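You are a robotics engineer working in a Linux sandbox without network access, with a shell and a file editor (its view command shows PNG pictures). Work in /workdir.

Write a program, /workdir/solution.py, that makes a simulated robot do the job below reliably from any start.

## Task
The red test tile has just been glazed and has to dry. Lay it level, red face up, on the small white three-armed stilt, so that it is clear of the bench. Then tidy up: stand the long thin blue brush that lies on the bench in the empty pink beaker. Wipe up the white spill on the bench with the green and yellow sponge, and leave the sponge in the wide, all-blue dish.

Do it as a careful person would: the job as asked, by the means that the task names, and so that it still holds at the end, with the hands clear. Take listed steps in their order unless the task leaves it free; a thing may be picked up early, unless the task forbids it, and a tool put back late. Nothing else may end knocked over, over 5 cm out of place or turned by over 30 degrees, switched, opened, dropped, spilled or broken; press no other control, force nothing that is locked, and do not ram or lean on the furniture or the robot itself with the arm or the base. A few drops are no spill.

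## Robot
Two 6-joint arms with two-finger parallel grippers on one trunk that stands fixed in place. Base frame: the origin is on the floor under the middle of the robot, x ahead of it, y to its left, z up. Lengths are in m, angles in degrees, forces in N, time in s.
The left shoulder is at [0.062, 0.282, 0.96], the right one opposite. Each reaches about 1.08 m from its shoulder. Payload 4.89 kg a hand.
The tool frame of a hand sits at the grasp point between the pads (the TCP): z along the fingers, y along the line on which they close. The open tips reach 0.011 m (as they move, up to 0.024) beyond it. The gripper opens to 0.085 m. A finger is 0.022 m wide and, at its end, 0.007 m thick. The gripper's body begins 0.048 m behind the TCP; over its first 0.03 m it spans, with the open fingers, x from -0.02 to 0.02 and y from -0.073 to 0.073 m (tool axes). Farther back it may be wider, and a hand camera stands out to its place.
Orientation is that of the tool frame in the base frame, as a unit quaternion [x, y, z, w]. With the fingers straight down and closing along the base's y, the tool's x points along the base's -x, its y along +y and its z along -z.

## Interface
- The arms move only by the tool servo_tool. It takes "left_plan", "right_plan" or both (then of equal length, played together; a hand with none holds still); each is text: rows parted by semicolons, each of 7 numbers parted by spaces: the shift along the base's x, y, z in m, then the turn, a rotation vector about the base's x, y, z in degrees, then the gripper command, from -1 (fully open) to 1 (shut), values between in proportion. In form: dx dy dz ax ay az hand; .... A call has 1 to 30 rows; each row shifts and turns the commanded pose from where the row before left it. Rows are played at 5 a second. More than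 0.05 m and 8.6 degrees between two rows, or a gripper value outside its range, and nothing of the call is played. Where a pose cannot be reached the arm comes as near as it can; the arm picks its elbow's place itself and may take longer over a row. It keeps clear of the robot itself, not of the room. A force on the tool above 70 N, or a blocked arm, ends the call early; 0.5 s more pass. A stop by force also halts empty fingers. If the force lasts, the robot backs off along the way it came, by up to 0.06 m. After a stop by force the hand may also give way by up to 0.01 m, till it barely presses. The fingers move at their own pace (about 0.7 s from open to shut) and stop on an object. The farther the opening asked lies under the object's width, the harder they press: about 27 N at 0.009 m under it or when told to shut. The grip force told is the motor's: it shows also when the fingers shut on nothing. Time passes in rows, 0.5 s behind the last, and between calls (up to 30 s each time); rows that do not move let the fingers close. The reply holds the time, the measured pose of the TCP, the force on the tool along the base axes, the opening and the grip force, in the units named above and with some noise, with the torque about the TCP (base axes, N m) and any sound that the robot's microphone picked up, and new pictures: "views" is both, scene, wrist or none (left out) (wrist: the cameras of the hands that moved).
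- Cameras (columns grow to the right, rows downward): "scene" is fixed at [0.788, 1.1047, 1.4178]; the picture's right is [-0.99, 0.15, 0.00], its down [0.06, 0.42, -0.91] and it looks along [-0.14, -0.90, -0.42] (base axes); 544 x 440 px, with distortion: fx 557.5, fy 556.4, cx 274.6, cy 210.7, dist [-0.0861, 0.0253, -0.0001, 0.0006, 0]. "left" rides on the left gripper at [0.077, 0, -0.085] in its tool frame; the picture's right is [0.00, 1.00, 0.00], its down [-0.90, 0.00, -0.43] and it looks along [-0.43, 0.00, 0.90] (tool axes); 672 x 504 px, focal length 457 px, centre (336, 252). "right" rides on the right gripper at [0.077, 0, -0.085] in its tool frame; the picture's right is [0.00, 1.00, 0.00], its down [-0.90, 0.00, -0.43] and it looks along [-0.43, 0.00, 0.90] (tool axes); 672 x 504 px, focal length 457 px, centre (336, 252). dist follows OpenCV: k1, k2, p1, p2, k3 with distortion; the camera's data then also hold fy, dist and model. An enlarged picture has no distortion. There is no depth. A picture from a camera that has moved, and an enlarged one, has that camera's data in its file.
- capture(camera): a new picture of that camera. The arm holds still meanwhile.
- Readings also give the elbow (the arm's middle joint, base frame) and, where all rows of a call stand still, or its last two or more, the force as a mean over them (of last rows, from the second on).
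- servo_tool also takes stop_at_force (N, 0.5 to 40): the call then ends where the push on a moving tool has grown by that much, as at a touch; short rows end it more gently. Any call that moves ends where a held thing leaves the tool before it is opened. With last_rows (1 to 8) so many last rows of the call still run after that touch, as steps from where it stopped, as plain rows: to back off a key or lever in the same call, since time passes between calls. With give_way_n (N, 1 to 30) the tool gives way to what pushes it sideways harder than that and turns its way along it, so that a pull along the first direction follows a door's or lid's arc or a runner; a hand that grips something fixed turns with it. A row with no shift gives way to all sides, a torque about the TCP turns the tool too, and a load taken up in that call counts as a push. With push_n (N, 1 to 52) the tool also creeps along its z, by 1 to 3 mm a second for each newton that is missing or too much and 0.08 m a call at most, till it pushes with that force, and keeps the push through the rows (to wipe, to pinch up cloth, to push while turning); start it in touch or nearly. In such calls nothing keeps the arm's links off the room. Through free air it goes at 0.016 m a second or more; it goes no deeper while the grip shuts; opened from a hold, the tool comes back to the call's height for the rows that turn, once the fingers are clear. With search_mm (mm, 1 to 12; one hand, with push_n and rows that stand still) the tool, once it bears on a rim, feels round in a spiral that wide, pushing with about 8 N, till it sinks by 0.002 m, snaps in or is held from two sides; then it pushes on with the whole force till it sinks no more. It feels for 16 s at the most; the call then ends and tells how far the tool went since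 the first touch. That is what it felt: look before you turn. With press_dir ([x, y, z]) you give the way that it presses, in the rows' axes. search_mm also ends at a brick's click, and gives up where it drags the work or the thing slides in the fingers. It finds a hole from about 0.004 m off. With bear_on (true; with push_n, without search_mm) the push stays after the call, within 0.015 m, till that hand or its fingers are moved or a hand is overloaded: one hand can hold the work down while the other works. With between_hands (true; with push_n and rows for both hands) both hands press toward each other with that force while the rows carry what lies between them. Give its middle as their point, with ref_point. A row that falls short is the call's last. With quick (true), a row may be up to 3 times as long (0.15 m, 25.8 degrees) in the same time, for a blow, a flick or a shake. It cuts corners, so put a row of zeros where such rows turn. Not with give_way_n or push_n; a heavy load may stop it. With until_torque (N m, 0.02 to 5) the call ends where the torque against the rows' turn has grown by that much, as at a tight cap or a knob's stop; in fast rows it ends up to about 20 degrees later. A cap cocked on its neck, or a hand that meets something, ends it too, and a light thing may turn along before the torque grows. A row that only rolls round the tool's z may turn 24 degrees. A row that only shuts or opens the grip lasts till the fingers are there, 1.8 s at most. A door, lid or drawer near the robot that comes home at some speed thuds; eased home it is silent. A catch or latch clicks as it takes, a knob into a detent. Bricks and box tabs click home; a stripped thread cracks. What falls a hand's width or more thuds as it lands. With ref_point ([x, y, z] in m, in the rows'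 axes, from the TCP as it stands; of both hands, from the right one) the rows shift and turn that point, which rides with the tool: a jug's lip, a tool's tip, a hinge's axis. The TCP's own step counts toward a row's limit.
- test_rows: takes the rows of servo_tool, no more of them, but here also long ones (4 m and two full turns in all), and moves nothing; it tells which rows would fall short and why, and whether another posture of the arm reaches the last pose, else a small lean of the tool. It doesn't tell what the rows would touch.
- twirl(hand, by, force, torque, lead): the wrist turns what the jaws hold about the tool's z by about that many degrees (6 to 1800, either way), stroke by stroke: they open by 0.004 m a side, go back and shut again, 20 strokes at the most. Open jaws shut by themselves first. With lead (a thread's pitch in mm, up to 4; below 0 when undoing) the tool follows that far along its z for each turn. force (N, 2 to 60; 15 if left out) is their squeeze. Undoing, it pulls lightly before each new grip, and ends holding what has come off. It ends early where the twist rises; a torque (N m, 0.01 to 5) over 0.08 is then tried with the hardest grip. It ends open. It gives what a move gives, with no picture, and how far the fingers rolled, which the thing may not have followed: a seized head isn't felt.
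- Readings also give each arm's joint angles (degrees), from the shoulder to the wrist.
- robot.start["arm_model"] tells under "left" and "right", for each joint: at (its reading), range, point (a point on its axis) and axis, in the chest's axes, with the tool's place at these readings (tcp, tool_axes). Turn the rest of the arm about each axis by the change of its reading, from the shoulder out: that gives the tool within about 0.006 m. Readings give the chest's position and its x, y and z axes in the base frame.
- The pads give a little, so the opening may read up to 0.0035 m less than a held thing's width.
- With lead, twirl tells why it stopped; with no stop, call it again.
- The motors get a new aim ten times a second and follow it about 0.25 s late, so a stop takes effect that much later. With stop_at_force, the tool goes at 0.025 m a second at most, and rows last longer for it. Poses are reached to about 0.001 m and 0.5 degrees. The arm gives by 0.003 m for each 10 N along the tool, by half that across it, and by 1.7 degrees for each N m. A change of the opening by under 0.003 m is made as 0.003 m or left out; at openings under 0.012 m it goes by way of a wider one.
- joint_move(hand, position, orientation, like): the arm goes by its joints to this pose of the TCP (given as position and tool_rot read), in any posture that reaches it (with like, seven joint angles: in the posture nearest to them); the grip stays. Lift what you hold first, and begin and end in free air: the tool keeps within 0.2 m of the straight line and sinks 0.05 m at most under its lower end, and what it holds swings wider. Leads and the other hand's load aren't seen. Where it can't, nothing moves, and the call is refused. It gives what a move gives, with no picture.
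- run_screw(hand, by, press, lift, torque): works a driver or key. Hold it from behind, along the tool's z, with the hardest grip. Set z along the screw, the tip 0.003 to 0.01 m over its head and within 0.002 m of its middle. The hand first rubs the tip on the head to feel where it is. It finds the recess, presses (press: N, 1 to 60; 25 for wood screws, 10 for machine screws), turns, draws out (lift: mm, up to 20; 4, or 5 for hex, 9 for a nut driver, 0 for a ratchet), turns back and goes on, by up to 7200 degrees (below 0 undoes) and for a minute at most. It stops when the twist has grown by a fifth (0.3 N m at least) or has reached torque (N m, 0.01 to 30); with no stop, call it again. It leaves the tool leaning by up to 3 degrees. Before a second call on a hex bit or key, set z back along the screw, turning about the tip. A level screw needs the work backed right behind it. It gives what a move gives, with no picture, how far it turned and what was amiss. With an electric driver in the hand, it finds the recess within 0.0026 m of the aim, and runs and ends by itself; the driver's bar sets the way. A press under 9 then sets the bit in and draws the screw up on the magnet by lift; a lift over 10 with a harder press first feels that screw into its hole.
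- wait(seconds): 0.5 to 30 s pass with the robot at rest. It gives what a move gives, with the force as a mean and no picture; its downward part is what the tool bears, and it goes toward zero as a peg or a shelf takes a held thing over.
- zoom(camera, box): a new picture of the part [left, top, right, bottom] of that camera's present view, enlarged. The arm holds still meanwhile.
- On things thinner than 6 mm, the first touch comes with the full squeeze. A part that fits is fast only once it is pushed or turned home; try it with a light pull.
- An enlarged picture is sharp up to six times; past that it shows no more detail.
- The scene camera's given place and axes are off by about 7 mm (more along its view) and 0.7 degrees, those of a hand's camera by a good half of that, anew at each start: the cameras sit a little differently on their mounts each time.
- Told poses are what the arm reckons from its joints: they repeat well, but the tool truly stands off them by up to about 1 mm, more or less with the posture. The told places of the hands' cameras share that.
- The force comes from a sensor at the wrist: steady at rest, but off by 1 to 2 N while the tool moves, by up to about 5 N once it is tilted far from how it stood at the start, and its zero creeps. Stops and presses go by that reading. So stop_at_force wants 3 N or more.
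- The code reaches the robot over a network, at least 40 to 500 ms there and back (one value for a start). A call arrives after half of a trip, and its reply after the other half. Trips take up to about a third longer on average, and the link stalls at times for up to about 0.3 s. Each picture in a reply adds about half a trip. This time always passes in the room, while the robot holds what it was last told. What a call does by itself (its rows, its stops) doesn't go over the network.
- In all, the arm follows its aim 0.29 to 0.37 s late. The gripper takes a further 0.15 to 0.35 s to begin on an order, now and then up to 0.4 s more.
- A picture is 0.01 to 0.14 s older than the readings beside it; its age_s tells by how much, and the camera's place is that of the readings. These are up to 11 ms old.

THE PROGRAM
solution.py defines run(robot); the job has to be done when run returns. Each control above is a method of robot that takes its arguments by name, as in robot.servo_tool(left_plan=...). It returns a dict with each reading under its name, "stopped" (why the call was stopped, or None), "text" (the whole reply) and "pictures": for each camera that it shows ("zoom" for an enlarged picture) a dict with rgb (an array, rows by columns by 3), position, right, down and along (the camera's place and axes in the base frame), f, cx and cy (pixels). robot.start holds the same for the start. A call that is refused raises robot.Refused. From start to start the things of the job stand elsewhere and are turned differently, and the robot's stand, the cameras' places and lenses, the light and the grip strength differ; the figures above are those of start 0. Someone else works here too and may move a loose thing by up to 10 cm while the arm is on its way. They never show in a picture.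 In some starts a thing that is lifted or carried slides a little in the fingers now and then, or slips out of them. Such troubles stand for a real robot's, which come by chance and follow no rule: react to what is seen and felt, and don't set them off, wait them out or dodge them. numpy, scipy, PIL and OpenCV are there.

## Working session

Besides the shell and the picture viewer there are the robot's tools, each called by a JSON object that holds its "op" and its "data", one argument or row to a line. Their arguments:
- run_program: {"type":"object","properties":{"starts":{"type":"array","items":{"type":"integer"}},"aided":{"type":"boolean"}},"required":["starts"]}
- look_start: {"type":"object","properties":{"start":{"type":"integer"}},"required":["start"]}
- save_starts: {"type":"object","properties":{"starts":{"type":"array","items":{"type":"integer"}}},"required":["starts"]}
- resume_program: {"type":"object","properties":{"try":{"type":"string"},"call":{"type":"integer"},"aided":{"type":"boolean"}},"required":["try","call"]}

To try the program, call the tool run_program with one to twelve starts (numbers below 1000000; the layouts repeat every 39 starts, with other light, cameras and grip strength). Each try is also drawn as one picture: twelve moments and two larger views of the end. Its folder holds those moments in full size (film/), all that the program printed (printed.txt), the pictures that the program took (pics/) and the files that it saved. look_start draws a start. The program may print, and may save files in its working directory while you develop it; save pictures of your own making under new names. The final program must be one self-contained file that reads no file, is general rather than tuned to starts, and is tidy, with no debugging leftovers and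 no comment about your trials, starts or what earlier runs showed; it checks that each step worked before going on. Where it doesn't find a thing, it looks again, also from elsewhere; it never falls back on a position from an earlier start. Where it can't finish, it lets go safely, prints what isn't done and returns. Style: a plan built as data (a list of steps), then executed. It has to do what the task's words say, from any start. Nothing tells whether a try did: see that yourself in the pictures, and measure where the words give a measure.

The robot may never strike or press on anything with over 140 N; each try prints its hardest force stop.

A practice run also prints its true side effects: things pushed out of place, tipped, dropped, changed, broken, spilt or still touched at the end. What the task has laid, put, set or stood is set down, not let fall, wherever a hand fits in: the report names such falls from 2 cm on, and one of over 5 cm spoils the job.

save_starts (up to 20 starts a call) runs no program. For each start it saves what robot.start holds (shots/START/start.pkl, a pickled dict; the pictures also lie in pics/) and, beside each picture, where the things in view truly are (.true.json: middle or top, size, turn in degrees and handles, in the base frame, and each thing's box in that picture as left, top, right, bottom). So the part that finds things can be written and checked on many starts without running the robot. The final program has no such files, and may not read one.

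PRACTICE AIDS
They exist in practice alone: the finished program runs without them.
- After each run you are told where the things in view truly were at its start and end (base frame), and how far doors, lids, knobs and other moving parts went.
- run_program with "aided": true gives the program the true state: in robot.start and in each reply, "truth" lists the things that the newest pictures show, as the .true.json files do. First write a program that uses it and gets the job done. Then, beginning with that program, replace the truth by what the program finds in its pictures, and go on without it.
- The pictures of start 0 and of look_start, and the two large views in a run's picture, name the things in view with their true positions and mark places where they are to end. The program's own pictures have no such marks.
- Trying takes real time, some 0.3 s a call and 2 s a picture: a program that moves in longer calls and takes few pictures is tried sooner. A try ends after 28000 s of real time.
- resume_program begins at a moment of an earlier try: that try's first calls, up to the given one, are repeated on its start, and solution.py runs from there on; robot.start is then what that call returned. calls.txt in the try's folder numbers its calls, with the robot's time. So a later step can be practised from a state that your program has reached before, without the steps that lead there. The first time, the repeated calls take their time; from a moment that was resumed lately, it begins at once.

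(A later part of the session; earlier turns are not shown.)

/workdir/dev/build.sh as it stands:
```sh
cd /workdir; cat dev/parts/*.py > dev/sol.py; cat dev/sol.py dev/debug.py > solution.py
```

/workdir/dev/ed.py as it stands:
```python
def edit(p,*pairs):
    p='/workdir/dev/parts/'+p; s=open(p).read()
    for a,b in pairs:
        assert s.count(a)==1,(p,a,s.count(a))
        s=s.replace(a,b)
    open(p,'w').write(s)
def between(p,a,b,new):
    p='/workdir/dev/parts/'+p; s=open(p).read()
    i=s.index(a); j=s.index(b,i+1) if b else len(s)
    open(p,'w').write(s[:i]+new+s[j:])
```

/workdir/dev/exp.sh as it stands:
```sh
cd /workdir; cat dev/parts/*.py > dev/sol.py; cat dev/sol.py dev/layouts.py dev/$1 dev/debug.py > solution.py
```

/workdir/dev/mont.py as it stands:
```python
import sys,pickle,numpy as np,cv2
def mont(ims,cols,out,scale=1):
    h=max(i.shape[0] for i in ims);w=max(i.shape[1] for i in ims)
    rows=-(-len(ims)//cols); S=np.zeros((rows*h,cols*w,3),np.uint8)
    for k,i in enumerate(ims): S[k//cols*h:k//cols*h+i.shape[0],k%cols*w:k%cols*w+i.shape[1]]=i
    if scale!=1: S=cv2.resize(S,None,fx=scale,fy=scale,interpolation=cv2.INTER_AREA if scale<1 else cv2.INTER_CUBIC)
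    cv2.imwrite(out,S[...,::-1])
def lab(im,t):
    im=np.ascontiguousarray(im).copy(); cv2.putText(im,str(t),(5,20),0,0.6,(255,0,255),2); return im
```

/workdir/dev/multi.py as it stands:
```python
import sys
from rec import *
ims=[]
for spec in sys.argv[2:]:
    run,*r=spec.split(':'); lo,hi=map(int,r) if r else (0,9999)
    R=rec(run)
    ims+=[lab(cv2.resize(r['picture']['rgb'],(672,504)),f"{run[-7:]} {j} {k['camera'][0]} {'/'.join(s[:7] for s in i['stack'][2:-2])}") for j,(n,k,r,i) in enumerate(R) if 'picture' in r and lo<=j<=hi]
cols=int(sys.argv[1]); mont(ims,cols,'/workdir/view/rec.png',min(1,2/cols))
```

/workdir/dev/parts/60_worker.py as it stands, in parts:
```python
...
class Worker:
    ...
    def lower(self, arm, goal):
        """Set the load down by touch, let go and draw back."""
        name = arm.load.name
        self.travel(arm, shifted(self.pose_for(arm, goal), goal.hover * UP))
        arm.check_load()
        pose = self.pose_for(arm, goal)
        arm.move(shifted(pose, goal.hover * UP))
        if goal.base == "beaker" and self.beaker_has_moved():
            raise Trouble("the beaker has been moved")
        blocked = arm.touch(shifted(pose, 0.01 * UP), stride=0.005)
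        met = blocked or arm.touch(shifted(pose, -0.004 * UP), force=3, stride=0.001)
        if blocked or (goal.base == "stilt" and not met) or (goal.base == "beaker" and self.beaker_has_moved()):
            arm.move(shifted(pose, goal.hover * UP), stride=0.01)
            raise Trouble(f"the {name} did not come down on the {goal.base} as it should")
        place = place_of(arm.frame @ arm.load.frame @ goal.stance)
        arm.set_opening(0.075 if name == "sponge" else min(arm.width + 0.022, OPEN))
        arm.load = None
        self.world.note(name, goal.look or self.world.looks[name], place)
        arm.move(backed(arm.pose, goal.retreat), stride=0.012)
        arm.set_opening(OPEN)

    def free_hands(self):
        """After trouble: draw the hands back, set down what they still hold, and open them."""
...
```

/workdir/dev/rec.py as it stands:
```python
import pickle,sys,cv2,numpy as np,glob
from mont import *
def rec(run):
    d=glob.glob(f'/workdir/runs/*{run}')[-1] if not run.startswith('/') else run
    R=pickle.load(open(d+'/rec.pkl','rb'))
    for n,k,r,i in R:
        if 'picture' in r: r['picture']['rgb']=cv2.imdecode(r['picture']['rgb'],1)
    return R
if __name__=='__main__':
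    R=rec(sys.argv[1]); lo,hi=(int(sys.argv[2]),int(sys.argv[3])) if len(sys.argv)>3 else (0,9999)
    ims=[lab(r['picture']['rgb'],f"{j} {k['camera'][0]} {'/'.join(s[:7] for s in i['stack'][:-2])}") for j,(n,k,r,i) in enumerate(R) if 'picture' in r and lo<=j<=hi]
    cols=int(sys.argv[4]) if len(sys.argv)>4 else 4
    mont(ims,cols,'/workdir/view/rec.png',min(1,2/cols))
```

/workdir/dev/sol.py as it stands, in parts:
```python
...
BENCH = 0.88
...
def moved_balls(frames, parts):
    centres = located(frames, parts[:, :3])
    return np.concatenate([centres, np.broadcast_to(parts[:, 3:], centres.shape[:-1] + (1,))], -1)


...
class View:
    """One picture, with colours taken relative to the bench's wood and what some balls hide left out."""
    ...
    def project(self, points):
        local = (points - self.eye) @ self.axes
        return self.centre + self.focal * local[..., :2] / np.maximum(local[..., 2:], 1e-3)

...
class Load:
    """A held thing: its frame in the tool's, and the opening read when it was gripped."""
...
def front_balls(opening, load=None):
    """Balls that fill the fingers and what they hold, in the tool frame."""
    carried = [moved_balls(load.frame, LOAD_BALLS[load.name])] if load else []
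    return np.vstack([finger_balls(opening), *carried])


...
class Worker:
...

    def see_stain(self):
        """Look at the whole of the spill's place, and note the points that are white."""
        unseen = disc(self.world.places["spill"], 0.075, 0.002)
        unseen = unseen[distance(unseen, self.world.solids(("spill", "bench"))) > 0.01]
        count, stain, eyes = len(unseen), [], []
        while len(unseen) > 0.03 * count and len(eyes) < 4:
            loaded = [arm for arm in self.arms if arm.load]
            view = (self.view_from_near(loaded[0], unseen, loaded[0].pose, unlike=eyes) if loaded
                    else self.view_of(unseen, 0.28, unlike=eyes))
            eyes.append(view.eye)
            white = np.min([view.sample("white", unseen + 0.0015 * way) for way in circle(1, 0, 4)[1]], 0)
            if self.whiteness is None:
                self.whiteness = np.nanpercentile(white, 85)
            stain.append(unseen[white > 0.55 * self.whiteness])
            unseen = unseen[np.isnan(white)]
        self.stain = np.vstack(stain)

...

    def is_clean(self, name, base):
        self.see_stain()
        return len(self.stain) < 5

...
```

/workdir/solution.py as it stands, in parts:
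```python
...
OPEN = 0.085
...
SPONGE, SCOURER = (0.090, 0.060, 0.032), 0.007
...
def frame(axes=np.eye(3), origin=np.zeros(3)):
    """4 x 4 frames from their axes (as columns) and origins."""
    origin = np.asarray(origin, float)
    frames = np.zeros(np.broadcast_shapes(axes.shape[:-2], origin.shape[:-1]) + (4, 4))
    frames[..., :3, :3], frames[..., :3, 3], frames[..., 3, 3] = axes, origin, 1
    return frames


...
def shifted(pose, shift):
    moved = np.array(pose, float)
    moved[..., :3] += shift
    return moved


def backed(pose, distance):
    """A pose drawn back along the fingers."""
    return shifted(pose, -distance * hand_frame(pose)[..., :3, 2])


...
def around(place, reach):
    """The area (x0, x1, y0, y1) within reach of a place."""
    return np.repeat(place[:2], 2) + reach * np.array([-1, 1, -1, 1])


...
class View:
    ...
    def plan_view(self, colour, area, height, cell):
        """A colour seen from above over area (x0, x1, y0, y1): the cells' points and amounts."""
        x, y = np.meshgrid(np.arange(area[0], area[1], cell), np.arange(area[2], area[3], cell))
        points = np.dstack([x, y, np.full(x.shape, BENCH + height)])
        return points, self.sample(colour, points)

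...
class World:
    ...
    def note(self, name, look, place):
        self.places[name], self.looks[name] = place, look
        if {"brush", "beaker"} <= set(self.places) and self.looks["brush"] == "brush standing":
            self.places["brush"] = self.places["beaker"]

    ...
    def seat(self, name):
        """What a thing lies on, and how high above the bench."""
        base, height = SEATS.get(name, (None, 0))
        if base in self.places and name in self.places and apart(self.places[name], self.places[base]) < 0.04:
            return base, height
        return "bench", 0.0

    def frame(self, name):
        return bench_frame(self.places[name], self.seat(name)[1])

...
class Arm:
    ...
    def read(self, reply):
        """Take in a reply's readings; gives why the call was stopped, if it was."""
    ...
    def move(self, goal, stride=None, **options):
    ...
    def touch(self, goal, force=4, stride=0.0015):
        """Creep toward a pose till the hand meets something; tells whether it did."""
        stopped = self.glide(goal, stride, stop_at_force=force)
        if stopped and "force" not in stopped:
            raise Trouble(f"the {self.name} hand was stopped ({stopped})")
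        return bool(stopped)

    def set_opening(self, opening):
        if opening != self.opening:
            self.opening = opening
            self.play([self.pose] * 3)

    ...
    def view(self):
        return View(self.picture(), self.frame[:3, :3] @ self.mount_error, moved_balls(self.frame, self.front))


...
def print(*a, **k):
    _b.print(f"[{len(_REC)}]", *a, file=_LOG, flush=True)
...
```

```bash
cd /workdir/dev; cat > /tmp/e.py <<'E'
from ed import *
edit('60_worker.py',('''        arm.move(backed(arm.pose, goal.retreat), stride=0.012)
        arm.set_opening(OPEN)

''','''        release = arm.pose
        arm.move(backed(release, goal.retreat), stride=0.012)
        arm.set_opening(OPEN)
        for _ in range(3):
            if name != "sponge" or goal.look or not self.clings(arm, name):
                break
            self.strip_off(arm, release)

    def clings(self, arm, name):
        """Whether the sponge has come up with the open hand, which makes it look too large."""
        shape, cell = self.world.shape(name), 0.002
        top = self.world.seat(name)[1] + shape.height
        _, amount = arm.view().plan_view(shape.colour, around(self.world.places[name], 0.1), top, cell)
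        return np.sum(amount > 0.3) * cell ** 2 > 1.7 * SPONGE[0] * SPONGE[1]

    def strip_off(self, arm, pose):
        """Take the hand back down to a pose, and draw each finger sideways off what clings to it."""
        above, aside = arm.pose, 0.007 * arm.frame[:3, 1]
        arm.touch(pose, stride=0.005)
        for goal in [shifted(arm.pose, side * aside) for side in (1, -1, 0)]:
            arm.touch(goal, stride=0.003)
        arm.move(above, stride=0.012)

'''))
E
PYTHONPATH=. python3 /tmp/e.py; cd ..; cat > dev/exp_k.py <<'E'

def run(robot):
    robot.start.setdefault("pictures",{})["scene"]=robot.capture(camera="scene")["pictures"]["scene"]
    w=Worker(robot); W=w.world; W.anchor=np.array([.69,-.18,0]); arm=w.right; arm.opening=.04
    W.note('dish','dish',np.array([.62,-.342,0])); W.note('sponge','sponge',np.array([.62,-.342,75]))
    arm.set_opening(.075); release=arm.pose
    arm.move(backed(release,.05),stride=.012); arm.set_opening(OPEN)
    for _ in range(3):
        c=w.clings(arm,'sponge'); print('clings',c)
        if not c: break
        if FLIP: arm.frame=arm.frame*(-1,-1,1,1)
        w.strip_off(arm,release)
FLIP=True
E
sh dev/exp.sh exp_k.py; python3 -c "import ast;ast.parse(open('/workdir/solution.py').read())"
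```

```text
(no output)
```

{"op": "resume_program", "data": {
  "try": "031_start418",
  "call": 238
}}

```text
start 418: the program ran to its end; ended at 448 s after 13 calls; force stops 0; side effects: none; picture: runs/033_start418/film.png
truly, at the start (base frame, m): glaze test tile middle [0.415, -0.012, 0.884], turned -159.0 degrees; kiln stilt middle [0.344, 0.071, 0.884], turned 77.0 degrees; underglaze brush middle [0.548, 0.124, 0.884], turned 69.0 degrees; bisque beaker middle [0.452, 0.448, 0.932], turned 86.0 degrees; sponge middle [0.852, -0.023, 0.896]; stoneware dish middle [0.62, -0.34, 0.895], turned 5.0 degrees; tile press lever middle [0.743, 0.058, 1.233], turned to -0.0 degrees (shut 0.0, open 70.0); clay extruder ram middle [0.76, -0.18, 1.156], slid to -0.0 (shut 0.0, open 0.075); clay extruder lever middle [0.751, -0.222, 1.328], turned to -0.0 degrees (shut 0.0, open 70.0); powdered enamel plaque middle [0.45, 0.18, 0.882], turned -80.0 degrees; tile press ram middle [0.765, 0.1, 1.009], slid to -0.0 (shut 0.0, open 0.06); underglaze pan middle [0.48, -0.38, 0.89], turned -90.0 degrees
truly, at the end (base frame, m): glaze test tile middle [0.341, 0.066, 0.892], turned -136.0 degrees; underglaze brush middle [0.447, 0.472, 0.974], turned 93.0 degrees; bisque beaker middle [0.452, 0.448, 0.932], turned 86.0 degrees; sponge middle [0.621, -0.343, 0.907]; stoneware dish middle [0.62, -0.34, 0.895], turned 5.0 degrees; underglaze pan middle [0.48, -0.38, 0.89], turned -90.0 degrees; clay extruder ram middle [0.76, -0.18, 1.156], slid to -0.0 (shut 0.0, open 0.075); clay tile blank middle [0.58, -0.65, 0.886], turned -90.0 degrees; clay slug middle [0.38, -0.55, 0.902], turned -90.0 degrees; clay scrap middle [0.45, -0.65, 0.907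], turned -90.0 degrees; stoneware clay lump middle [0.45, 0.7, 0.934]; clay extruder lever middle [0.751, -0.222, 1.328], turned to -0.0 degrees (shut 0.0, open 70.0); pug mill lid middle [0.766, -0.729, 1.087], turned to -0.0 degrees (shut 0.0, open 100.0); terracotta clay lump middle [0.6, 0.68, 0.934]
truly, parts that move: tile press lever turns from 0 (shut) to 70 (open) degrees: -0 at the start, -0 to -0 on the way, -0 at the end; clay extruder ram slides from 0 (shut) to 75 (open) mm: -0 at the start, -0 to -0 on the way, -0 at the end; clay extruder lever turns from 0 (shut) to 70 (open) degrees: -0 at the start, -0 to -0 on the way, -0 at the end; tile press ram slides from 0 (shut) to 60 (open) mm: -0 at the start, -0 to -0 on the way, -0 at the end; pug mill lid turns from 0 (shut) to 100 (open) degrees: -0 at the start, -0 to -0 on the way, -0 at the end
```

```bash
cd /workdir; cat runs/033_start418/log.txt; sed -i 's/^FLIP=True/FLIP=False/' dev/exp_k.py; sh dev/exp.sh exp_k.py
```

```text
[6] clings True
[13] clings False
[13] calls 13 pics 3 real 94 cpu 0 clock [448.1]
```

{"op": "resume_program", "data": {
  "try": "031_start418",
  "call": 238
}}

```text
start 418: the program ran to its end; ended at 448 s after 13 calls; force stops 0; side effects: none; picture: runs/034_start418/film.png
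truly, at the start (base frame, m): glaze test tile middle [0.415, -0.012, 0.884], turned -159.0 degrees; kiln stilt middle [0.344, 0.071, 0.884], turned 77.0 degrees; underglaze brush middle [0.548, 0.124, 0.884], turned 69.0 degrees; bisque beaker middle [0.452, 0.448, 0.932], turned 86.0 degrees; sponge middle [0.852, -0.023, 0.896]; stoneware dish middle [0.62, -0.34, 0.895], turned 5.0 degrees; tile press lever middle [0.743, 0.058, 1.233], turned to -0.0 degrees (shut 0.0, open 70.0); clay extruder ram middle [0.76, -0.18, 1.156], slid to -0.0 (shut 0.0, open 0.075); clay extruder lever middle [0.751, -0.222, 1.328], turned to -0.0 degrees (shut 0.0, open 70.0); powdered enamel plaque middle [0.45, 0.18, 0.882], turned -80.0 degrees; tile press ram middle [0.765, 0.1, 1.009], slid to -0.0 (shut 0.0, open 0.06); underglaze pan middle [0.48, -0.38, 0.89], turned -90.0 degrees
truly, at the end (base frame, m): glaze test tile middle [0.341, 0.066, 0.892], turned -136.0 degrees; underglaze brush middle [0.447, 0.472, 0.974], turned 93.0 degrees; bisque beaker middle [0.452, 0.448, 0.932], turned 86.0 degrees; sponge middle [0.619, -0.344, 0.907]; stoneware dish middle [0.62, -0.34, 0.895], turned 5.0 degrees; underglaze pan middle [0.48, -0.38, 0.89], turned -90.0 degrees; clay extruder ram middle [0.76, -0.18, 1.156], slid to -0.0 (shut 0.0, open 0.075); clay tile blank middle [0.58, -0.65, 0.886], turned -90.0 degrees; clay slug middle [0.38, -0.55, 0.902], turned -90.0 degrees; clay scrap middle [0.45, -0.65, 0.907], turned -90.0 degrees; stoneware clay lump middle [0.45, 0.7, 0.934]; clay extruder lever middle [0.751, -0.222, 1.328], turned to -0.0 degrees (shut 0.0, open 70.0); pug mill lid middle [0.766, -0.729, 1.087], turned to -0.0 degrees (shut 0.0, open 100.0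); terracotta clay lump middle [0.6, 0.68, 0.934]
truly, parts that move: tile press lever turns from 0 (shut) to 70 (open) degrees: -0 at the start, -0 to -0 on the way, -0 at the end; clay extruder ram slides from 0 (shut) to 75 (open) mm: -0 at the start, -0 to -0 on the way, -0 at the end; clay extruder lever turns from 0 (shut) to 70 (open) degrees: -0 at the start, -0 to -0 on the way, -0 at the end; tile press ram slides from 0 (shut) to 60 (open) mm: -0 at the start, -0 to -0 on the way, -0 at the end; pug mill lid turns from 0 (shut) to 100 (open) degrees: -0 at the start, -0 to -0 on the way, -0 at the end
```

```bash
cd /workdir; cat runs/034_start418/log.txt; cd dev; python3 multi.py 4 033_start418 034_start418
```

```text
[6] clings True
[13] clings False
[13] calls 13 pics 3 real 90 cpu 0 clock [448.1]
```

```bash
cd /workdir/dev; cat > tspill.py <<'E'
from sol import *
from rec import rec
import glob,sys
ims=[]
for d in sorted(glob.glob(f'/workdir/runs/{sys.argv[1]}_*')):
    R=rec(d); P=[(j,r,i) for j,(n,k,r,i) in enumerate(R) if 'picture' in r and 'see_stain' in i['stack']]
    row=[]
    for sel in ([p for p in P if 'is_clean' not in p[2]['stack']],[p for p in P if 'is_clean' in p[2]['stack']]):
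        tile=np.zeros((150,150,3),np.uint8); done=np.zeros((150,150),bool)
        c=P[0][2]['places']['spill']
        for j,r,i in sel[::-1]:
            f=i['frame']; L=i['load'] and Load(i['load'][0],i['load'][1],.04)
            v=View(r['picture'],f[:3,:3]@i['err'],moved_balls(f,front_balls(i['width'],L)))
            x,y=np.meshgrid(np.linspace(-.09,.09,150),np.linspace(-.09,.09,150))
            px=v.project(np.dstack([c[0]+y,c[1]+x,0*x+BENCH])).astype(np.float32)
            im=cv2.remap(r['picture']['rgb'],px,None,1); ok=cv2.remap(1-v.hidden,px,None,0)>0
            tile[ok&~done]=im[ok&~done]; done|=ok
        row.append(tile)
    im=np.ascontiguousarray(np.hstack(row)[...,::-1]); cv2.putText(im,d[-3:],(3,14),0,.5,(255,0,255),2); ims.append(im)
while len(ims)%4: ims.append(0*ims[0])
cv2.imwrite('/workdir/view/a.png',np.vstack([np.hstack(ims[k:k+4]) for k in range(0,len(ims),4)]))
E
cd ..; sh dev/build.sh; cd dev; python3 tspill.py 031
```

```text
(no output)
```

View /workdir/view/a.png

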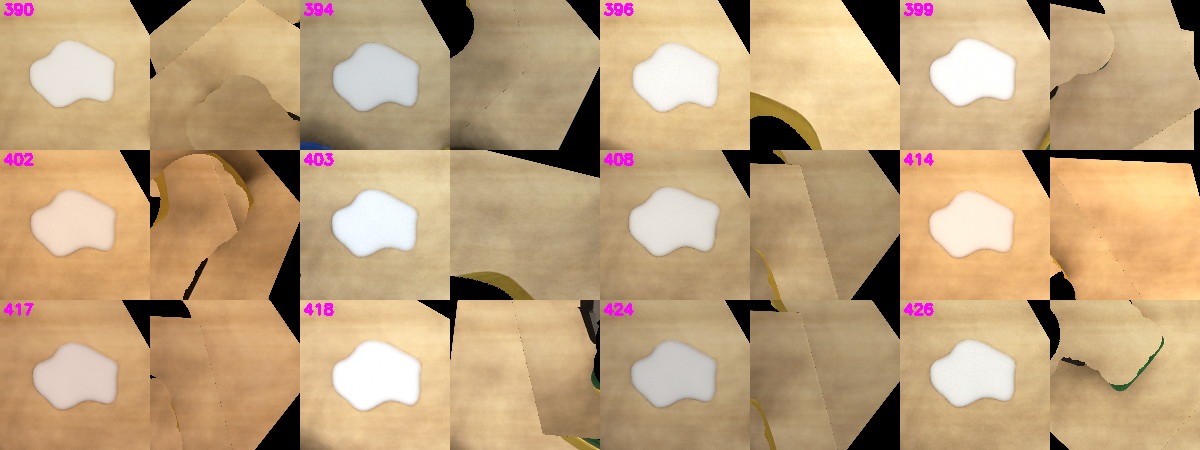

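```bash
cd /workdir; sh dev/build.sh; python3 -c "import ast;ast.parse(open('/workdir/solution.py').read())"; grep -c "def run" solution.py; cp dev/sol.py dev/sol_035.py
```

```text
2
```

{"op": "run_program", "data": {
  "starts": [430,431,432,434,436,437,439,440,443,444,445,446]
}}

```text
start 430: the program ran to its end; ended at 464 s after 246 calls; force stops 0; side effects: none; picture: runs/035_start430/film.png
truly, at the start (base frame, m): glaze test tile middle [0.654, 0.121, 0.884], turned 99.0 degrees; kiln stilt middle [0.636, -0.028, 0.884], turned 3.0 degrees; underglaze brush middle [0.802, 0.257, 0.884], turned 137.0 degrees; bisque beaker middle [0.724, 0.517, 0.932], turned -25.0 degrees; sponge middle [0.907, -0.007, 0.896]; stoneware dish middle [0.853, -0.442, 0.895], turned 115.0 degrees
truly, at the end (base frame, m): glaze test tile middle [0.63, -0.029, 0.892], turned 104.0 degrees; underglaze brush middle [0.735, 0.541, 0.973], turned 62.0 degrees; bisque beaker middle [0.724, 0.517, 0.932], turned -25.0 degrees; sponge middle [0.852, -0.444, 0.907]; stoneware dish middle [0.853, -0.442, 0.895], turned 115.0 degrees; clay slug middle [0.63, -0.5, 0.902], turned -90.0 degrees
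truly, parts that move: clay extruder ram slides from 0 (shut) to 75 (open) mm: -0 at the start, -0 to -0 on the way, -0 at the end; clay extruder lever turns from 0 (shut) to 70 (open) degrees: -0 at the start, -0 to -0 on the way, -0 at the end; clay bench stamps drawer slides from 0 (shut) to 317 (open) mm: 0 at the start, 0 to 0 on the way, 0 at the end; tile press lever turns from 0 (shut) to 70 (open) degrees: -0 at the start, -0 to -0 on the way, -0 at the end; tile press ram slides from 0 (shut) to 60 (open) mm: -0 at the start, -0 to -0 on the way, -0 at the end; pug mill lid turns from 0 (shut) to 100 (open) degrees: -0 at the start, -0 to -0 on the way, -0 at the end; banding wheel top turns from 0 (shut) to 360 (open) degrees: -0 at the start, -0 to -0 on the way, -0 at the end; clay bench tests drawer slides from 0 (shut) to 317 (open) mm: 0 at the start, 0 to 0 on the way, 0 at the end

start 431: the program ran to its end; ended at 322 s after 186 calls; force stops 0; side effects: none; picture: runs/035_start431/film.png
truly, at the start (base frame, m): glaze test tile middle [0.887, 0.057, 0.884], turned -149.0 degrees; kiln stilt middle [0.897, -0.064, 0.884], turned 64.0 degrees; underglaze brush middle [0.865, 0.2, 0.884], turned -141.0 degrees; bisque beaker middle [0.683, 0.444, 0.932], turned 134.0 degrees; sponge middle [0.717, -0.026, 0.896]; stoneware dish middle [0.863, -0.42, 0.896], turned -90.0 degrees
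truly, at the end (base frame, m): glaze test tile middle [0.893, -0.072, 0.892], turned -135.0 degrees; underglaze brush middle [0.683, 0.417, 0.973], turned -82.0 degrees; bisque beaker middle [0.683, 0.444, 0.932], turned 134.0 degrees; sponge middle [0.862, -0.421, 0.908]; stoneware dish middle [0.863, -0.42, 0.896], turned -90.0 degrees; clay slug middle [0.63, -0.55, 0.902], turned -90.0 degrees
truly, parts that move: clay extruder ram slides from 0 (shut) to 75 (open) mm: -0 at the start, -0 to -0 on the way, -0 at the end; clay extruder lever turns from 0 (shut) to 70 (open) degrees: -0 at the start, -0 to -0 on the way, -0 at the end; clay bench stamps drawer slides from 0 (shut) to 317 (open) mm: 0 at the start, 0 to 0 on the way, 0 at the end; tile press lever turns from 0 (shut) to 70 (open) degrees: -0 at the start, -0 to -0 on the way, -0 at the end; tile press ram slides from 0 (shut) to 60 (open) mm: -0 at the start, -0 to -0 on the way, -0 at the end; pug mill lid turns from 0 (shut) to 100 (open) degrees: -0 at the start, -0 to -0 on the way, -0 at the end; clay bench cloths drawer slides from 0 (shut) to 317 (open) mm: 0 at the start, 0 to 0 on the way, 0 at the end; banding wheel top turns from 0 (shut) to 360 (open) degrees: -0 at the start, -0 to -0 on the way, -0 at the end

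start 432: the program ran to its end; ended at 295 s after 167 calls; force stops 0; side effects: none; picture: runs/035_start432/film.png
truly, at the start (base frame, m): glaze test tile middle [0.645, -0.042, 0.884], turned -82.0 degrees; kiln stilt middle [0.818, -0.004, 0.884], turned -77.0 degrees; underglaze brush middle [0.755, 0.117, 0.884], turned -81.0 degrees; bisque beaker middle [0.616, 0.478, 0.932], turned -90.0 degrees; sponge middle [0.876, 0.155, 0.896]; stoneware dish middle [0.845, -0.433, 0.895], turned 43.0 degrees; powdered enamel plaque middle [0.652, 0.18, 0.882], turned -80.0 degrees
truly, at the end (base frame, m): glaze test tile middle [0.815, 0.002, 0.892], turned -15.0 degrees; underglaze brush middle [0.599, 0.498, 0.974], turned 123.0 degrees; bisque beaker middle [0.616, 0.478, 0.932], turned -90.0 degrees; sponge middle [0.845, -0.433, 0.907]; stoneware dish middle [0.845, -0.433, 0.895], turned 43.0 degrees; clay slug middle [0.63, -0.55, 0.902], turned -90.0 degrees
truly, parts that move: clay extruder ram slides from 0 (shut) to 75 (open) mm: -0 at the start, -0 to -0 on the way, -0 at the end; clay extruder lever turns from 0 (shut) to 70 (open) degrees: -0 at the start, -0 to -0 on the way, -0 at the end; clay bench stamps drawer slides from 0 (shut) to 317 (open) mm: 0 at the start, 0 to 0 on the way, 0 at the end; tile press lever turns from 0 (shut) to 70 (open) degrees: -0 at the start, -0 to -0 on the way, -0 at the end; tile press ram slides from 0 (shut) to 60 (open) mm: -0 at the start, -0 to -0 on the way, -0 at the end; pug mill lid turns from 0 (shut) to 100 (open) degrees: -0 at the start, -0 to -0 on the way, -0 at the end; clay bench cloths drawer slides from 0 (shut) to 317 (open) mm: 0 at the start, 0 to 0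 on the way, 0 at the end; banding wheel top turns from 0 (shut) to 360 (open) degrees: -0 at the start, -0 to -0 on the way, -0 at the end

start 434: the program ran to its end; ended at 324 s after 199 calls; force stops 0; side effects: none; picture: runs/035_start434/film.png
truly, at the start (base frame, m): glaze test tile middle [0.68, 0.113, 0.884], turned -11.0 degrees; kiln stilt middle [0.59, -0.016, 0.884], turned 48.0 degrees; underglaze brush middle [0.791, 0.334, 0.884], turned -14.0 degrees; bisque beaker middle [0.654, 0.443, 0.932], turned 113.0 degrees; sponge middle [0.806, 0.184, 0.896]; stoneware dish middle [0.86, -0.264, 0.895], turned -90.0 degrees; powdered enamel plaque middle [0.697, 0.23, 0.882], turned -80.0 degrees
truly, at the end (base frame, m): glaze test tile middle [0.584, -0.022, 0.892], turned -30.0 degrees; kiln stilt middle [0.59, -0.016, 0.884], turned 49.0 degrees; underglaze brush middle [0.665, 0.419, 0.973], turned -75.0 degrees; bisque beaker middle [0.654, 0.443, 0.932], turned 113.0 degrees; sponge middle [0.861, -0.265, 0.907]; stoneware dish middle [0.86, -0.264, 0.895], turned -90.0 degrees; clay slug middle [0.63, -0.5, 0.902], turned -90.0 degrees
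truly, parts that move: clay extruder ram slides from 0 (shut) to 75 (open) mm: -0 at the start, -0 to -0 on the way, -0 at the end; clay extruder lever turns from 0 (shut) to 70 (open) degrees: -0 at the start, -0 to -0 on the way, -0 at the end; clay bench stamps drawer slides from 0 (shut) to 317 (open) mm: 0 at the start, 0 to 0 on the way, 0 at the end; tile press lever turns from 0 (shut) to 70 (open) degrees: -0 at the start, -0 to -0 on the way, -0 at the end; tile press ram slides from 0 (shut) to 60 (open) mm: -0 at the start, -0 to -0 on the way, -0 at the end; pug mill lid turns from 0 (shut) to 100 (open) degrees: -0 at the start, -0 to -0 on the way, -0 at the end; banding wheel top turns from 0 (shut) to 360 (open) degrees: -0 at the start, -0 to -0 on the way, -0 at the end; clay bench cloths drawer slides from 0 (shut) to 317 (open) mm: 0 at the start, 0 to 0 on the way, 0 at the end

start 436: the program ran to its end; ended at 310 s after 177 calls; force stops 0; side effects: none; picture: runs/035_start436/film.png
truly, at the start (base frame, m): glaze test tile middle [0.825, -0.012, 0.884], turned -108.0 degrees; kiln stilt middle [0.623, 0.041, 0.884], turned 67.0 degrees; underglaze brush middle [0.86, 0.189, 0.884], turned -120.0 degrees; bisque beaker middle [0.918, 0.481, 0.932], turned -67.0 degrees; sponge middle [1.025, 0.009, 0.896]; stoneware dish middle [0.849, -0.458, 0.895], turned 11.0 degrees; powdered enamel plaque middle [0.749, 0.23, 0.882], turned -80.0 degrees
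truly, at the end (base frame, m): glaze test tile middle [0.622, 0.034, 0.892], turned -104.0 degrees; underglaze brush middle [0.935, 0.499, 0.973], turned 45.0 degrees; bisque beaker middle [0.918, 0.481, 0.932], turned -67.0 degrees; sponge middle [0.85, -0.461, 0.907]; stoneware dish middle [0.849, -0.458, 0.895], turned 11.0 degrees
truly, parts that move: clay extruder ram slides from 0 (shut) to 75 (open) mm: -0 at the start, -0 to -0 on the way, -0 at the end; clay bench stamps drawer slides from 0 (shut) to 317 (open) mm: 0 at the start, 0 to 0 on the way, 0 at the end; tile press lever turns from 0 (shut) to 70 (open) degrees: -0 at the start, -0 to -0 on the way, -0 at the end; tile press ram slides from 0 (shut) to 60 (open) mm: -0 at the start, -0 to -0 on the way, -0 at the end; pug mill lid turns from 0 (shut) to 100 (open) degrees: -0 at the start, -0 to -0 on the way, -0 at the end; clay bench cloths drawer slides from 0 (shut) to 317 (open) mm: 0 at the start, 0 to 0 on the way, 0 at the end; banding wheel top turns from 0 (shut) to 360 (open) degrees: -0 at the start, -0 to -0 on the way, -0 at the end; clay bench tools drawer slides from 0 (shut) to 317 (open) mm: 0 at the start, 0 to 0 on the way, 0 at the end

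start 437: the program ran to its end; ended at 382 s after 194 calls; force stops 0; side effects: none; picture: runs/035_start437/film.png
truly, at the start (base frame, m): glaze test tile middle [0.602, 0.046, 0.884], turned 5.0 degrees; kiln stilt middle [0.834, 0.123, 0.884], turned 55.0 degrees; underglaze brush middle [0.802, 0.258, 0.884], turned -54.0 degrees; bisque beaker middle [0.721, 0.419, 0.932], turned -137.0 degrees; sponge middle [0.833, 0.001, 0.896]; stoneware dish middle [0.802, -0.442, 0.895], turned -160.0 degrees; underglaze pan middle [0.653, -0.33, 0.89], turned -90.0 degrees; clay slug middle [0.58, -0.5, 0.902], turned -90.0 degrees
truly, at the end (base frame, m): glaze test tile middle [0.83, 0.117, 0.892], turned 90.0 degrees; kiln stilt middle [0.834, 0.123, 0.884], turned 55.0 degrees; underglaze brush middle [0.721, 0.393, 0.972], turned -91.0 degrees; bisque beaker middle [0.721, 0.419, 0.932], turned -137.0 degrees; sponge middle [0.803, -0.441, 0.907]; stoneware dish middle [0.802, -0.442, 0.895], turned -160.0 degrees; clay slug middle [0.58, -0.5, 0.902], turned -90.0 degrees
truly, parts that move: clay extruder ram slides from 0 (shut) to 75 (open) mm: -0 at the start, -0 to -0 on the way, -0 at the end; clay extruder lever turns from 0 (shut) to 70 (open) degrees: -0 at the start, -0 to -0 on the way, -0 at the end; tile press lever turns from 0 (shut) to 70 (open) degrees: -0 at the start, -0 to -0 on the way, -0 at the end; clay bench stamps drawer slides from 0 (shut) to 317 (open) mm: 0 at the start, 0 to 0 on the way, 0 at the end; tile press ram slides from 0 (shut) to 60 (open) mm: -0 at the start, -0 to -0 on the way, -0 at the end; pug mill lid turns from 0 (shut) to 100 (open) degrees: -0 at the start, -0 to -0 on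 the way, -0 at the end; banding wheel top turns from 0 (shut) to 360 (open) degrees: -0 at the start, -0 to -0 on the way, -0 at the end; pug mill power switch turns from 0 (shut) to 50 (open) degrees: -0 at the start, -0 to -0 on the way, -0 at the end

start 439: the program ran to its end; ended at 362 s after 200 calls; force stops 0; side effects: none; picture: runs/035_start439/film.png
truly, at the start (base frame, m): glaze test tile middle [0.588, 0.113, 0.884], turned -89.0 degrees; kiln stilt middle [0.651, 0.292, 0.884], turned -162.0 degrees; underglaze brush middle [0.775, 0.265, 0.884], turned -57.0 degrees; bisque beaker middle [0.544, 0.515, 0.932], turned 60.0 degrees; sponge middle [0.842, 0.111, 0.896]; stoneware dish middle [0.791, -0.391, 0.895], turned -129.0 degrees; powdered enamel plaque middle [0.58, 0.256, 0.882], turned -80.0 degrees
truly, at the end (base frame, m): glaze test tile middle [0.656, 0.293, 0.892], turned 15.0 degrees; kiln stilt middle [0.651, 0.292, 0.884], turned -162.0 degrees; underglaze brush middle [0.558, 0.494, 0.973], turned -49.0 degrees; bisque beaker middle [0.544, 0.515, 0.932], turned 60.0 degrees; sponge middle [0.79, -0.393, 0.907]; stoneware dish middle [0.791, -0.391, 0.895], turned -129.0 degrees; clay slug middle [0.58, -0.5, 0.902], turned -90.0 degrees
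truly, parts that move: clay extruder ram slides from 0 (shut) to 75 (open) mm: -0 at the start, -0 to -0 on the way, -0 at the end; clay extruder lever turns from 0 (shut) to 70 (open) degrees: -0 at the start, -0 to -0 on the way, -0 at the end; tile press lever turns from 0 (shut) to 70 (open) degrees: -0 at the start, -0 to -0 on the way, -0 at the end; clay bench stamps drawer slides from 0 (shut) to 317 (open) mm: 0 at the start, 0 to 0 on the way, 0 at the end; tile press ram slides from 0 (shut) to 60 (open) mm: -0 at the start, -0 to -0 on the way, -0 at the end; pug mill lid turns from 0 (shut) to 100 (open) degrees: -0 at the start, -0 to -0 on the way, -0 at the end; banding wheel top turns from 0 (shut) to 360 (open) degrees: -0 at the start, -0 to -0 on the way, -0 at the end; pug mill power switch turns from 0 (shut) to 50 (open) degrees: -0 at the start, -0 to -0 on the way, -0 at the end

start 440: the program ran to its end; ended at 297 s after 170 calls; force stops 0; side effects: none; picture: runs/035_start440/film.png
truly, at the start (base frame, m): glaze test tile middle [0.749, 0.097, 0.884], turned -97.0 degrees; kiln stilt middle [0.918, 0.079, 0.884], turned -80.0 degrees; underglaze brush middle [0.832, 0.192, 0.884], turned 94.0 degrees; bisque beaker middle [0.672, 0.514, 0.932], turned -61.0 degrees; sponge middle [0.728, -0.014, 0.896]; stoneware dish middle [0.994, -0.282, 0.895], turned 166.0 degrees
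truly, at the end (base frame, m): glaze test tile middle [0.917, 0.086, 0.892], turned -30.0 degrees; kiln stilt middle [0.918, 0.079, 0.884], turned -80.0 degrees; underglaze brush middle [0.695, 0.527, 0.972], turned 29.0 degrees; bisque beaker middle [0.672, 0.514, 0.932], turned -61.0 degrees; sponge middle [0.991, -0.283, 0.907]; stoneware dish middle [0.994, -0.282, 0.895], turned 166.0 degrees
truly, parts that move: clay extruder ram slides from 0 (shut) to 75 (open) mm: -0 at the start, -0 to -0 on the way, -0 at the end; clay bench stamps drawer slides from 0 (shut) to 317 (open) mm: 0 at the start, 0 to 0 on the way, 0 at the end; clay extruder lever turns from 0 (shut) to 70 (open) degrees: -0 at the start, -0 to -0 on the way, -0 at the end; tile press lever turns from 0 (shut) to 70 (open) degrees: -0 at the start, -0 to -0 on the way, -0 at the end; tile press ram slides from 0 (shut) to 60 (open) mm: -0 at the start, -0 to -0 on the way, -0 at the end; banding wheel top turns from 0 (shut) to 360 (open) degrees: -0 at the start, -0 to -0 on the way, -0 at the end; clay bench sponges drawer slides from 0 (shut) to 317 (open) mm: 0 at the start, 0 to 0 on the way, 0 at the end; clay bench cloths drawer slides from 0 (shut) to 317 (open) mm: 0 at the start, 0 to 0 on the way, 0 at the end

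start 443: the program ran to its end; ended at 350 s after 194 calls; force stops 0; side effects: none; picture: runs/035_start443/film.png
truly, at the start (base frame, m): glaze test tile middle [0.593, 0.235, 0.884], turned 90.0 degrees; kiln stilt middle [0.658, -0.002, 0.884], turned 103.0 degrees; underglaze brush middle [0.78, 0.221, 0.884], turned -57.0 degrees; bisque beaker middle [0.733, 0.478, 0.932], turned -26.0 degrees; sponge middle [0.982, 0.056, 0.896]; stoneware dish middle [0.984, -0.232, 0.895], turned -11.0 degrees; underglaze pan middle [0.695, -0.28, 0.89], turned -90.0 degrees
truly, at the end (base frame, m): glaze test tile middle [0.661, -0.01, 0.892], turned 105.0 degrees; kiln stilt middle [0.658, -0.002, 0.884], turned 103.0 degrees; underglaze brush middle [0.737, 0.453, 0.974], turned -90.0 degrees; bisque beaker middle [0.733, 0.478, 0.932], turned -26.0 degrees; sponge middle [0.985, -0.232, 0.907]; stoneware dish middle [0.984, -0.232, 0.895], turned -11.0 degrees; clay slug middle [0.63, -0.45, 0.902], turned -90.0 degrees
truly, parts that move: clay extruder ram slides from 0 (shut) to 75 (open) mm: -0 at the start, -0 to -0 on the way, -0 at the end; clay extruder lever turns from 0 (shut) to 70 (open) degrees: -0 at the start, -0 to -0 on the way, -0 at the end; clay bench stamps drawer slides from 0 (shut) to 317 (open) mm: 0 at the start, 0 to 0 on the way, 0 at the end; tile press lever turns from 0 (shut) to 70 (open) degrees: -0 at the start, -0 to -0 on the way, -0 at the end; tile press ram slides from 0 (shut) to 60 (open) mm: -0 at the start, -0 to -0 on the way, -0 at the end; pug mill lid turns from 0 (shut) to 100 (open) degrees: -0 at the start, -0 to -0 on the way, -0 at the end; banding wheel top turns from 0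 (shut) to 360 (open) degrees: -0 at the start, -0 to -0 on the way, -0 at the end; clay bench cloths drawer slides from 0 (shut) to 317 (open) mm: 0 at the start, 0 to 0 on the way, 0 at the end

start 444: the program ran to its end; ended at 462 s after 256 calls; force stops 0; side effects: none; picture: runs/035_start444/film.png
truly, at the start (base frame, m): glaze test tile middle [0.792, 0.125, 0.884], turned -100.0 degrees; kiln stilt middle [0.586, 0.06, 0.884], turned -173.0 degrees; underglaze brush middle [0.831, 0.299, 0.884], turned 86.0 degrees; bisque beaker middle [0.605, 0.46, 0.932], turned -94.0 degrees; sponge middle [0.695, 0.132, 0.896]; stoneware dish middle [0.842, -0.364, 0.895], turned 142.0 degrees
truly, at the end (base frame, m): glaze test tile middle [0.591, 0.061, 0.892], turned -105.0 degrees; kiln stilt middle [0.586, 0.06, 0.884], turned -173.0 degrees; underglaze brush middle [0.586, 0.478, 0.973], turned 144.0 degrees; bisque beaker middle [0.605, 0.46, 0.932], turned -94.0 degrees; sponge middle [0.843, -0.364, 0.907]; stoneware dish middle [0.842, -0.364, 0.895], turned 142.0 degrees; clay slug middle [0.63, -0.45, 0.902], turned -90.0 degrees
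truly, parts that move: clay extruder ram slides from 0 (shut) to 75 (open) mm: -0 at the start, -0 to -0 on the way, -0 at the end; clay extruder lever turns from 0 (shut) to 70 (open) degrees: -0 at the start, -0 to -0 on the way, -0 at the end; clay bench stamps drawer slides from 0 (shut) to 317 (open) mm: 0 at the start, 0 to 0 on the way, 0 at the end; tile press lever turns from 0 (shut) to 70 (open) degrees: -0 at the start, -0 to -0 on the way, -0 at the end; tile press ram slides from 0 (shut) to 60 (open) mm: -0 at the start, -0 to -0 on the way, -0 at the end; banding wheel top turns from 0 (shut) to 360 (open) degrees: -0 at the start, -0 to -0 on the way, -0 at the end; clay bench tests drawer slides from 0 (shut) to 317 (open) mm: 0 at the start, 0 to 0 on the way, 0 at the end; clay bench tools drawer slides from 0 (shut) to 317 (open) mm: 0 at the start, 0 to 0 on the way, 0 at the end

start 445: the program ran to its end; ended at 448 s after 235 calls; force stops 0; side effects: none; picture: runs/035_start445/film.png
truly, at the start (base frame, m): glaze test tile middle [0.663, -0.057, 0.884], turned -42.0 degrees; kiln stilt middle [0.868, 0.28, 0.884], turned 51.0 degrees; underglaze brush middle [0.844, 0.138, 0.884], turned -63.0 degrees; bisque beaker middle [0.798, 0.426, 0.932], turned -1.0 degrees; sponge middle [0.895, -0.034, 0.896]; stoneware dish middle [0.846, -0.36, 0.895], turned -151.0 degrees; underglaze pan middle [0.701, -0.33, 0.89], turned -90.0 degrees; powdered enamel plaque middle [0.671, 0.23, 0.882], turned -80.0 degrees; clay slug middle [0.63, -0.5, 0.902], turned -90.0 degrees
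truly, at the end (base frame, m): glaze test tile middle [0.864, 0.275, 0.892], turned -60.0 degrees; kiln stilt middle [0.868, 0.28, 0.884], turned 52.0 degrees; underglaze brush middle [0.799, 0.4, 0.972], turned -87.0 degrees; bisque beaker middle [0.798, 0.426, 0.932], turned -1.0 degrees; sponge middle [0.844, -0.359, 0.907]; stoneware dish middle [0.846, -0.36, 0.895], turned -151.0 degrees; clay slug middle [0.63, -0.5, 0.902], turned -90.0 degrees
truly, parts that move: clay extruder ram slides from 0 (shut) to 75 (open) mm: -0 at the start, -0 to -0 on the way, -0 at the end; clay extruder lever turns from 0 (shut) to 70 (open) degrees: -0 at the start, -0 to -0 on the way, -0 at the end; clay bench stamps drawer slides from 0 (shut) to 317 (open) mm: 0 at the start, 0 to 0 on the way, 0 at the end; tile press lever turns from 0 (shut) to 70 (open) degrees: -0 at the start, -0 to -0 on the way, -0 at the end; tile press ram slides from 0 (shut) to 60 (open) mm: -0 at the start, -0 to -0 on the way, -0 at the end; pug mill lid turns from 0 (shut) to 100 (open) degrees: -0 at the start, -0 to -0 on the way, -0 at the end; banding wheel top turns from 0 (shut) to 360 (open) degrees: -0 at the start, -0 to -0 on the way, -0 at the end; clay bench cloths drawer slides from 0 (shut) to 317 (open) mm: 0 at the start, 0 to 0 on the way, 0 at the end

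start 446: the program ran to its end; ended at 319 s after 183 calls; force stops 0; side effects: none; picture: runs/035_start446/film.png
truly, at the start (base frame, m): glaze test tile middle [0.756, -0.033, 0.884], turned 159.0 degrees; kiln stilt middle [0.597, -0.003, 0.884], turned 136.0 degrees; underglaze brush middle [0.834, 0.17, 0.884], turned -99.0 degrees; bisque beaker middle [0.625, 0.427, 0.932], turned 159.0 degrees; sponge middle [0.68, 0.12, 0.896]; stoneware dish middle [0.811, -0.462, 0.895], turned -88.0 degrees; powdered enamel plaque middle [0.647, 0.23, 0.882], turned -80.0 degrees; underglaze pan middle [0.677, -0.33, 0.89], turned -90.0 degrees
truly, at the end (base frame, m): glaze test tile middle [0.601, -0.007, 0.892], turned 165.0 degrees; underglaze brush middle [0.616, 0.402, 0.973], turned -105.0 degrees; bisque beaker middle [0.625, 0.427, 0.932], turned 159.0 degrees; sponge middle [0.813, -0.462, 0.907]; stoneware dish middle [0.811, -0.462, 0.895], turned -88.0 degrees; clay slug middle [0.58, -0.5, 0.902], turned -90.0 degrees
truly, parts that move: clay extruder ram slides from 0 (shut) to 75 (open) mm: -0 at the start, -0 to -0 on the way, -0 at the end; clay extruder lever turns from 0 (shut) to 70 (open) degrees: -0 at the start, -0 to -0 on the way, -0 at the end; tile press lever turns from 0 (shut) to 70 (open) degrees: -0 at the start, -0 to -0 on the way, -0 at the end; clay bench stamps drawer slides from 0 (shut) to 317 (open) mm: 0 at the start, 0 to 0 on the way, 0 at the end; tile press ram slides from 0 (shut) to 60 (open) mm: -0 at the start, -0 to -0 on the way, -0 at the end; pug mill lid turns from 0 (shut) to 100 (open) degrees: -0 at the start, -0 to -0 on the way, -0 at the end; banding wheel top turns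 from 0 (shut) to 360 (open) degrees: -0 at the start, -0 to -0 on the way, -0 at the end; clay bench cloths drawer slides from 0 (shut) to 317 (open) mm: 0 at the start, 0 to 0 on the way, 0 at the end
```

```bash
cd /workdir; for d in runs/035_*; do echo "== $d"; grep -v "pick \[.*True" $d/log.txt | cut -c1-150; done
```

```text
== runs/035_start430
[53] pick ['tile'] False
[106] STOPPED stopped in row 1 (left hand): the held thing left the tool; the commanded pose is now the measured one ['carry_out', 'attempt', 'put', '
[106] Trouble: the left hand did not get to its pose (stopped in row 1 (left hand): the held thing left the tool; the commanded pose is now the measur
[193] bring_closer ['sponge']   [-0.17, 0.12, 120.371]
[246] calls 246 pics 40 real 1415 cpu 34 clock [463.3]
== runs/035_start431
[57] pick ['tile'] False
[186] calls 186 pics 33 real 1124 cpu 31 clock [322.3]
== runs/035_start432
[167] calls 167 pics 30 real 1026 cpu 29 clock [295.2]
== runs/035_start434
[62] STOPPED stopped in row 6 (left hand): the held thing left the tool; the commanded pose is now the measured one ['carry_out', 'attempt', 'put', 'h
[62] Trouble: the left hand did not get to its pose (stopped in row 6 (left hand): the held thing left the tool; the commanded pose is now the measure
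[199] calls 199 pics 33 real 1163 cpu 33 clock [324.4]
== runs/035_start436
[177] calls 177 pics 32 real 1192 cpu 27 clock [309.6]
== runs/035_start437
[52] pick ['tile'] False
[194] calls 194 pics 32 real 1219 cpu 33 clock [381.7]
== runs/035_start439
[51] pick ['tile'] False
[147] bring_closer ['sponge']   [-0.304, 0.126, 99.25]
[200] calls 200 pics 37 real 1225 cpu 41 clock [361.5]
== runs/035_start440
[170] calls 170 pics 29 real 1072 cpu 28 clock [296.9]
== runs/035_start443
[148] bring_closer ['sponge']   [-0.117, 0.14, 129.5]
[194] calls 194 pics 33 real 1231 cpu 35 clock [350.0]
== runs/035_start444
[100] STOPPED stopped in row 3 (left hand): the held thing left the tool; the commanded pose is now the measured one ['carry_out', 'attempt', 'put', '
[100] Trouble: the left hand did not get to its pose (stopped in row 3 (left hand): the held thing left the tool; the commanded pose is now the measur
[130] STOPPED stopped in row 2 (left hand): the held thing left the tool; the commanded pose is now the measured one ['carry_out', 'attempt', 'put', '
[130] Trouble: the left hand did not get to its pose (stopped in row 2 (left hand): the held thing left the tool; the commanded pose is now the measur
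[256] calls 256 pics 38 real 1322 cpu 42 clock [462.3]
== runs/035_start445
[185] bring_closer ['sponge']   [-0.281, 0.139, 67.0]
[235] calls 235 pics 34 real 1321 cpu 44 clock [447.8]
== runs/035_start446
[183] calls 183 pics 31 real 1083 cpu 30 clock [319.1]
```

```bash
cd /workdir; ls runs | tail -3; cmp dev/sol.py dev/sol_035.py && echo same; cat dev/parts/*.py | cmp - dev/sol.py && echo built; cd dev; python3 tspill.py 035
```

```text
035_start444
035_start445
035_start446
same
built
```

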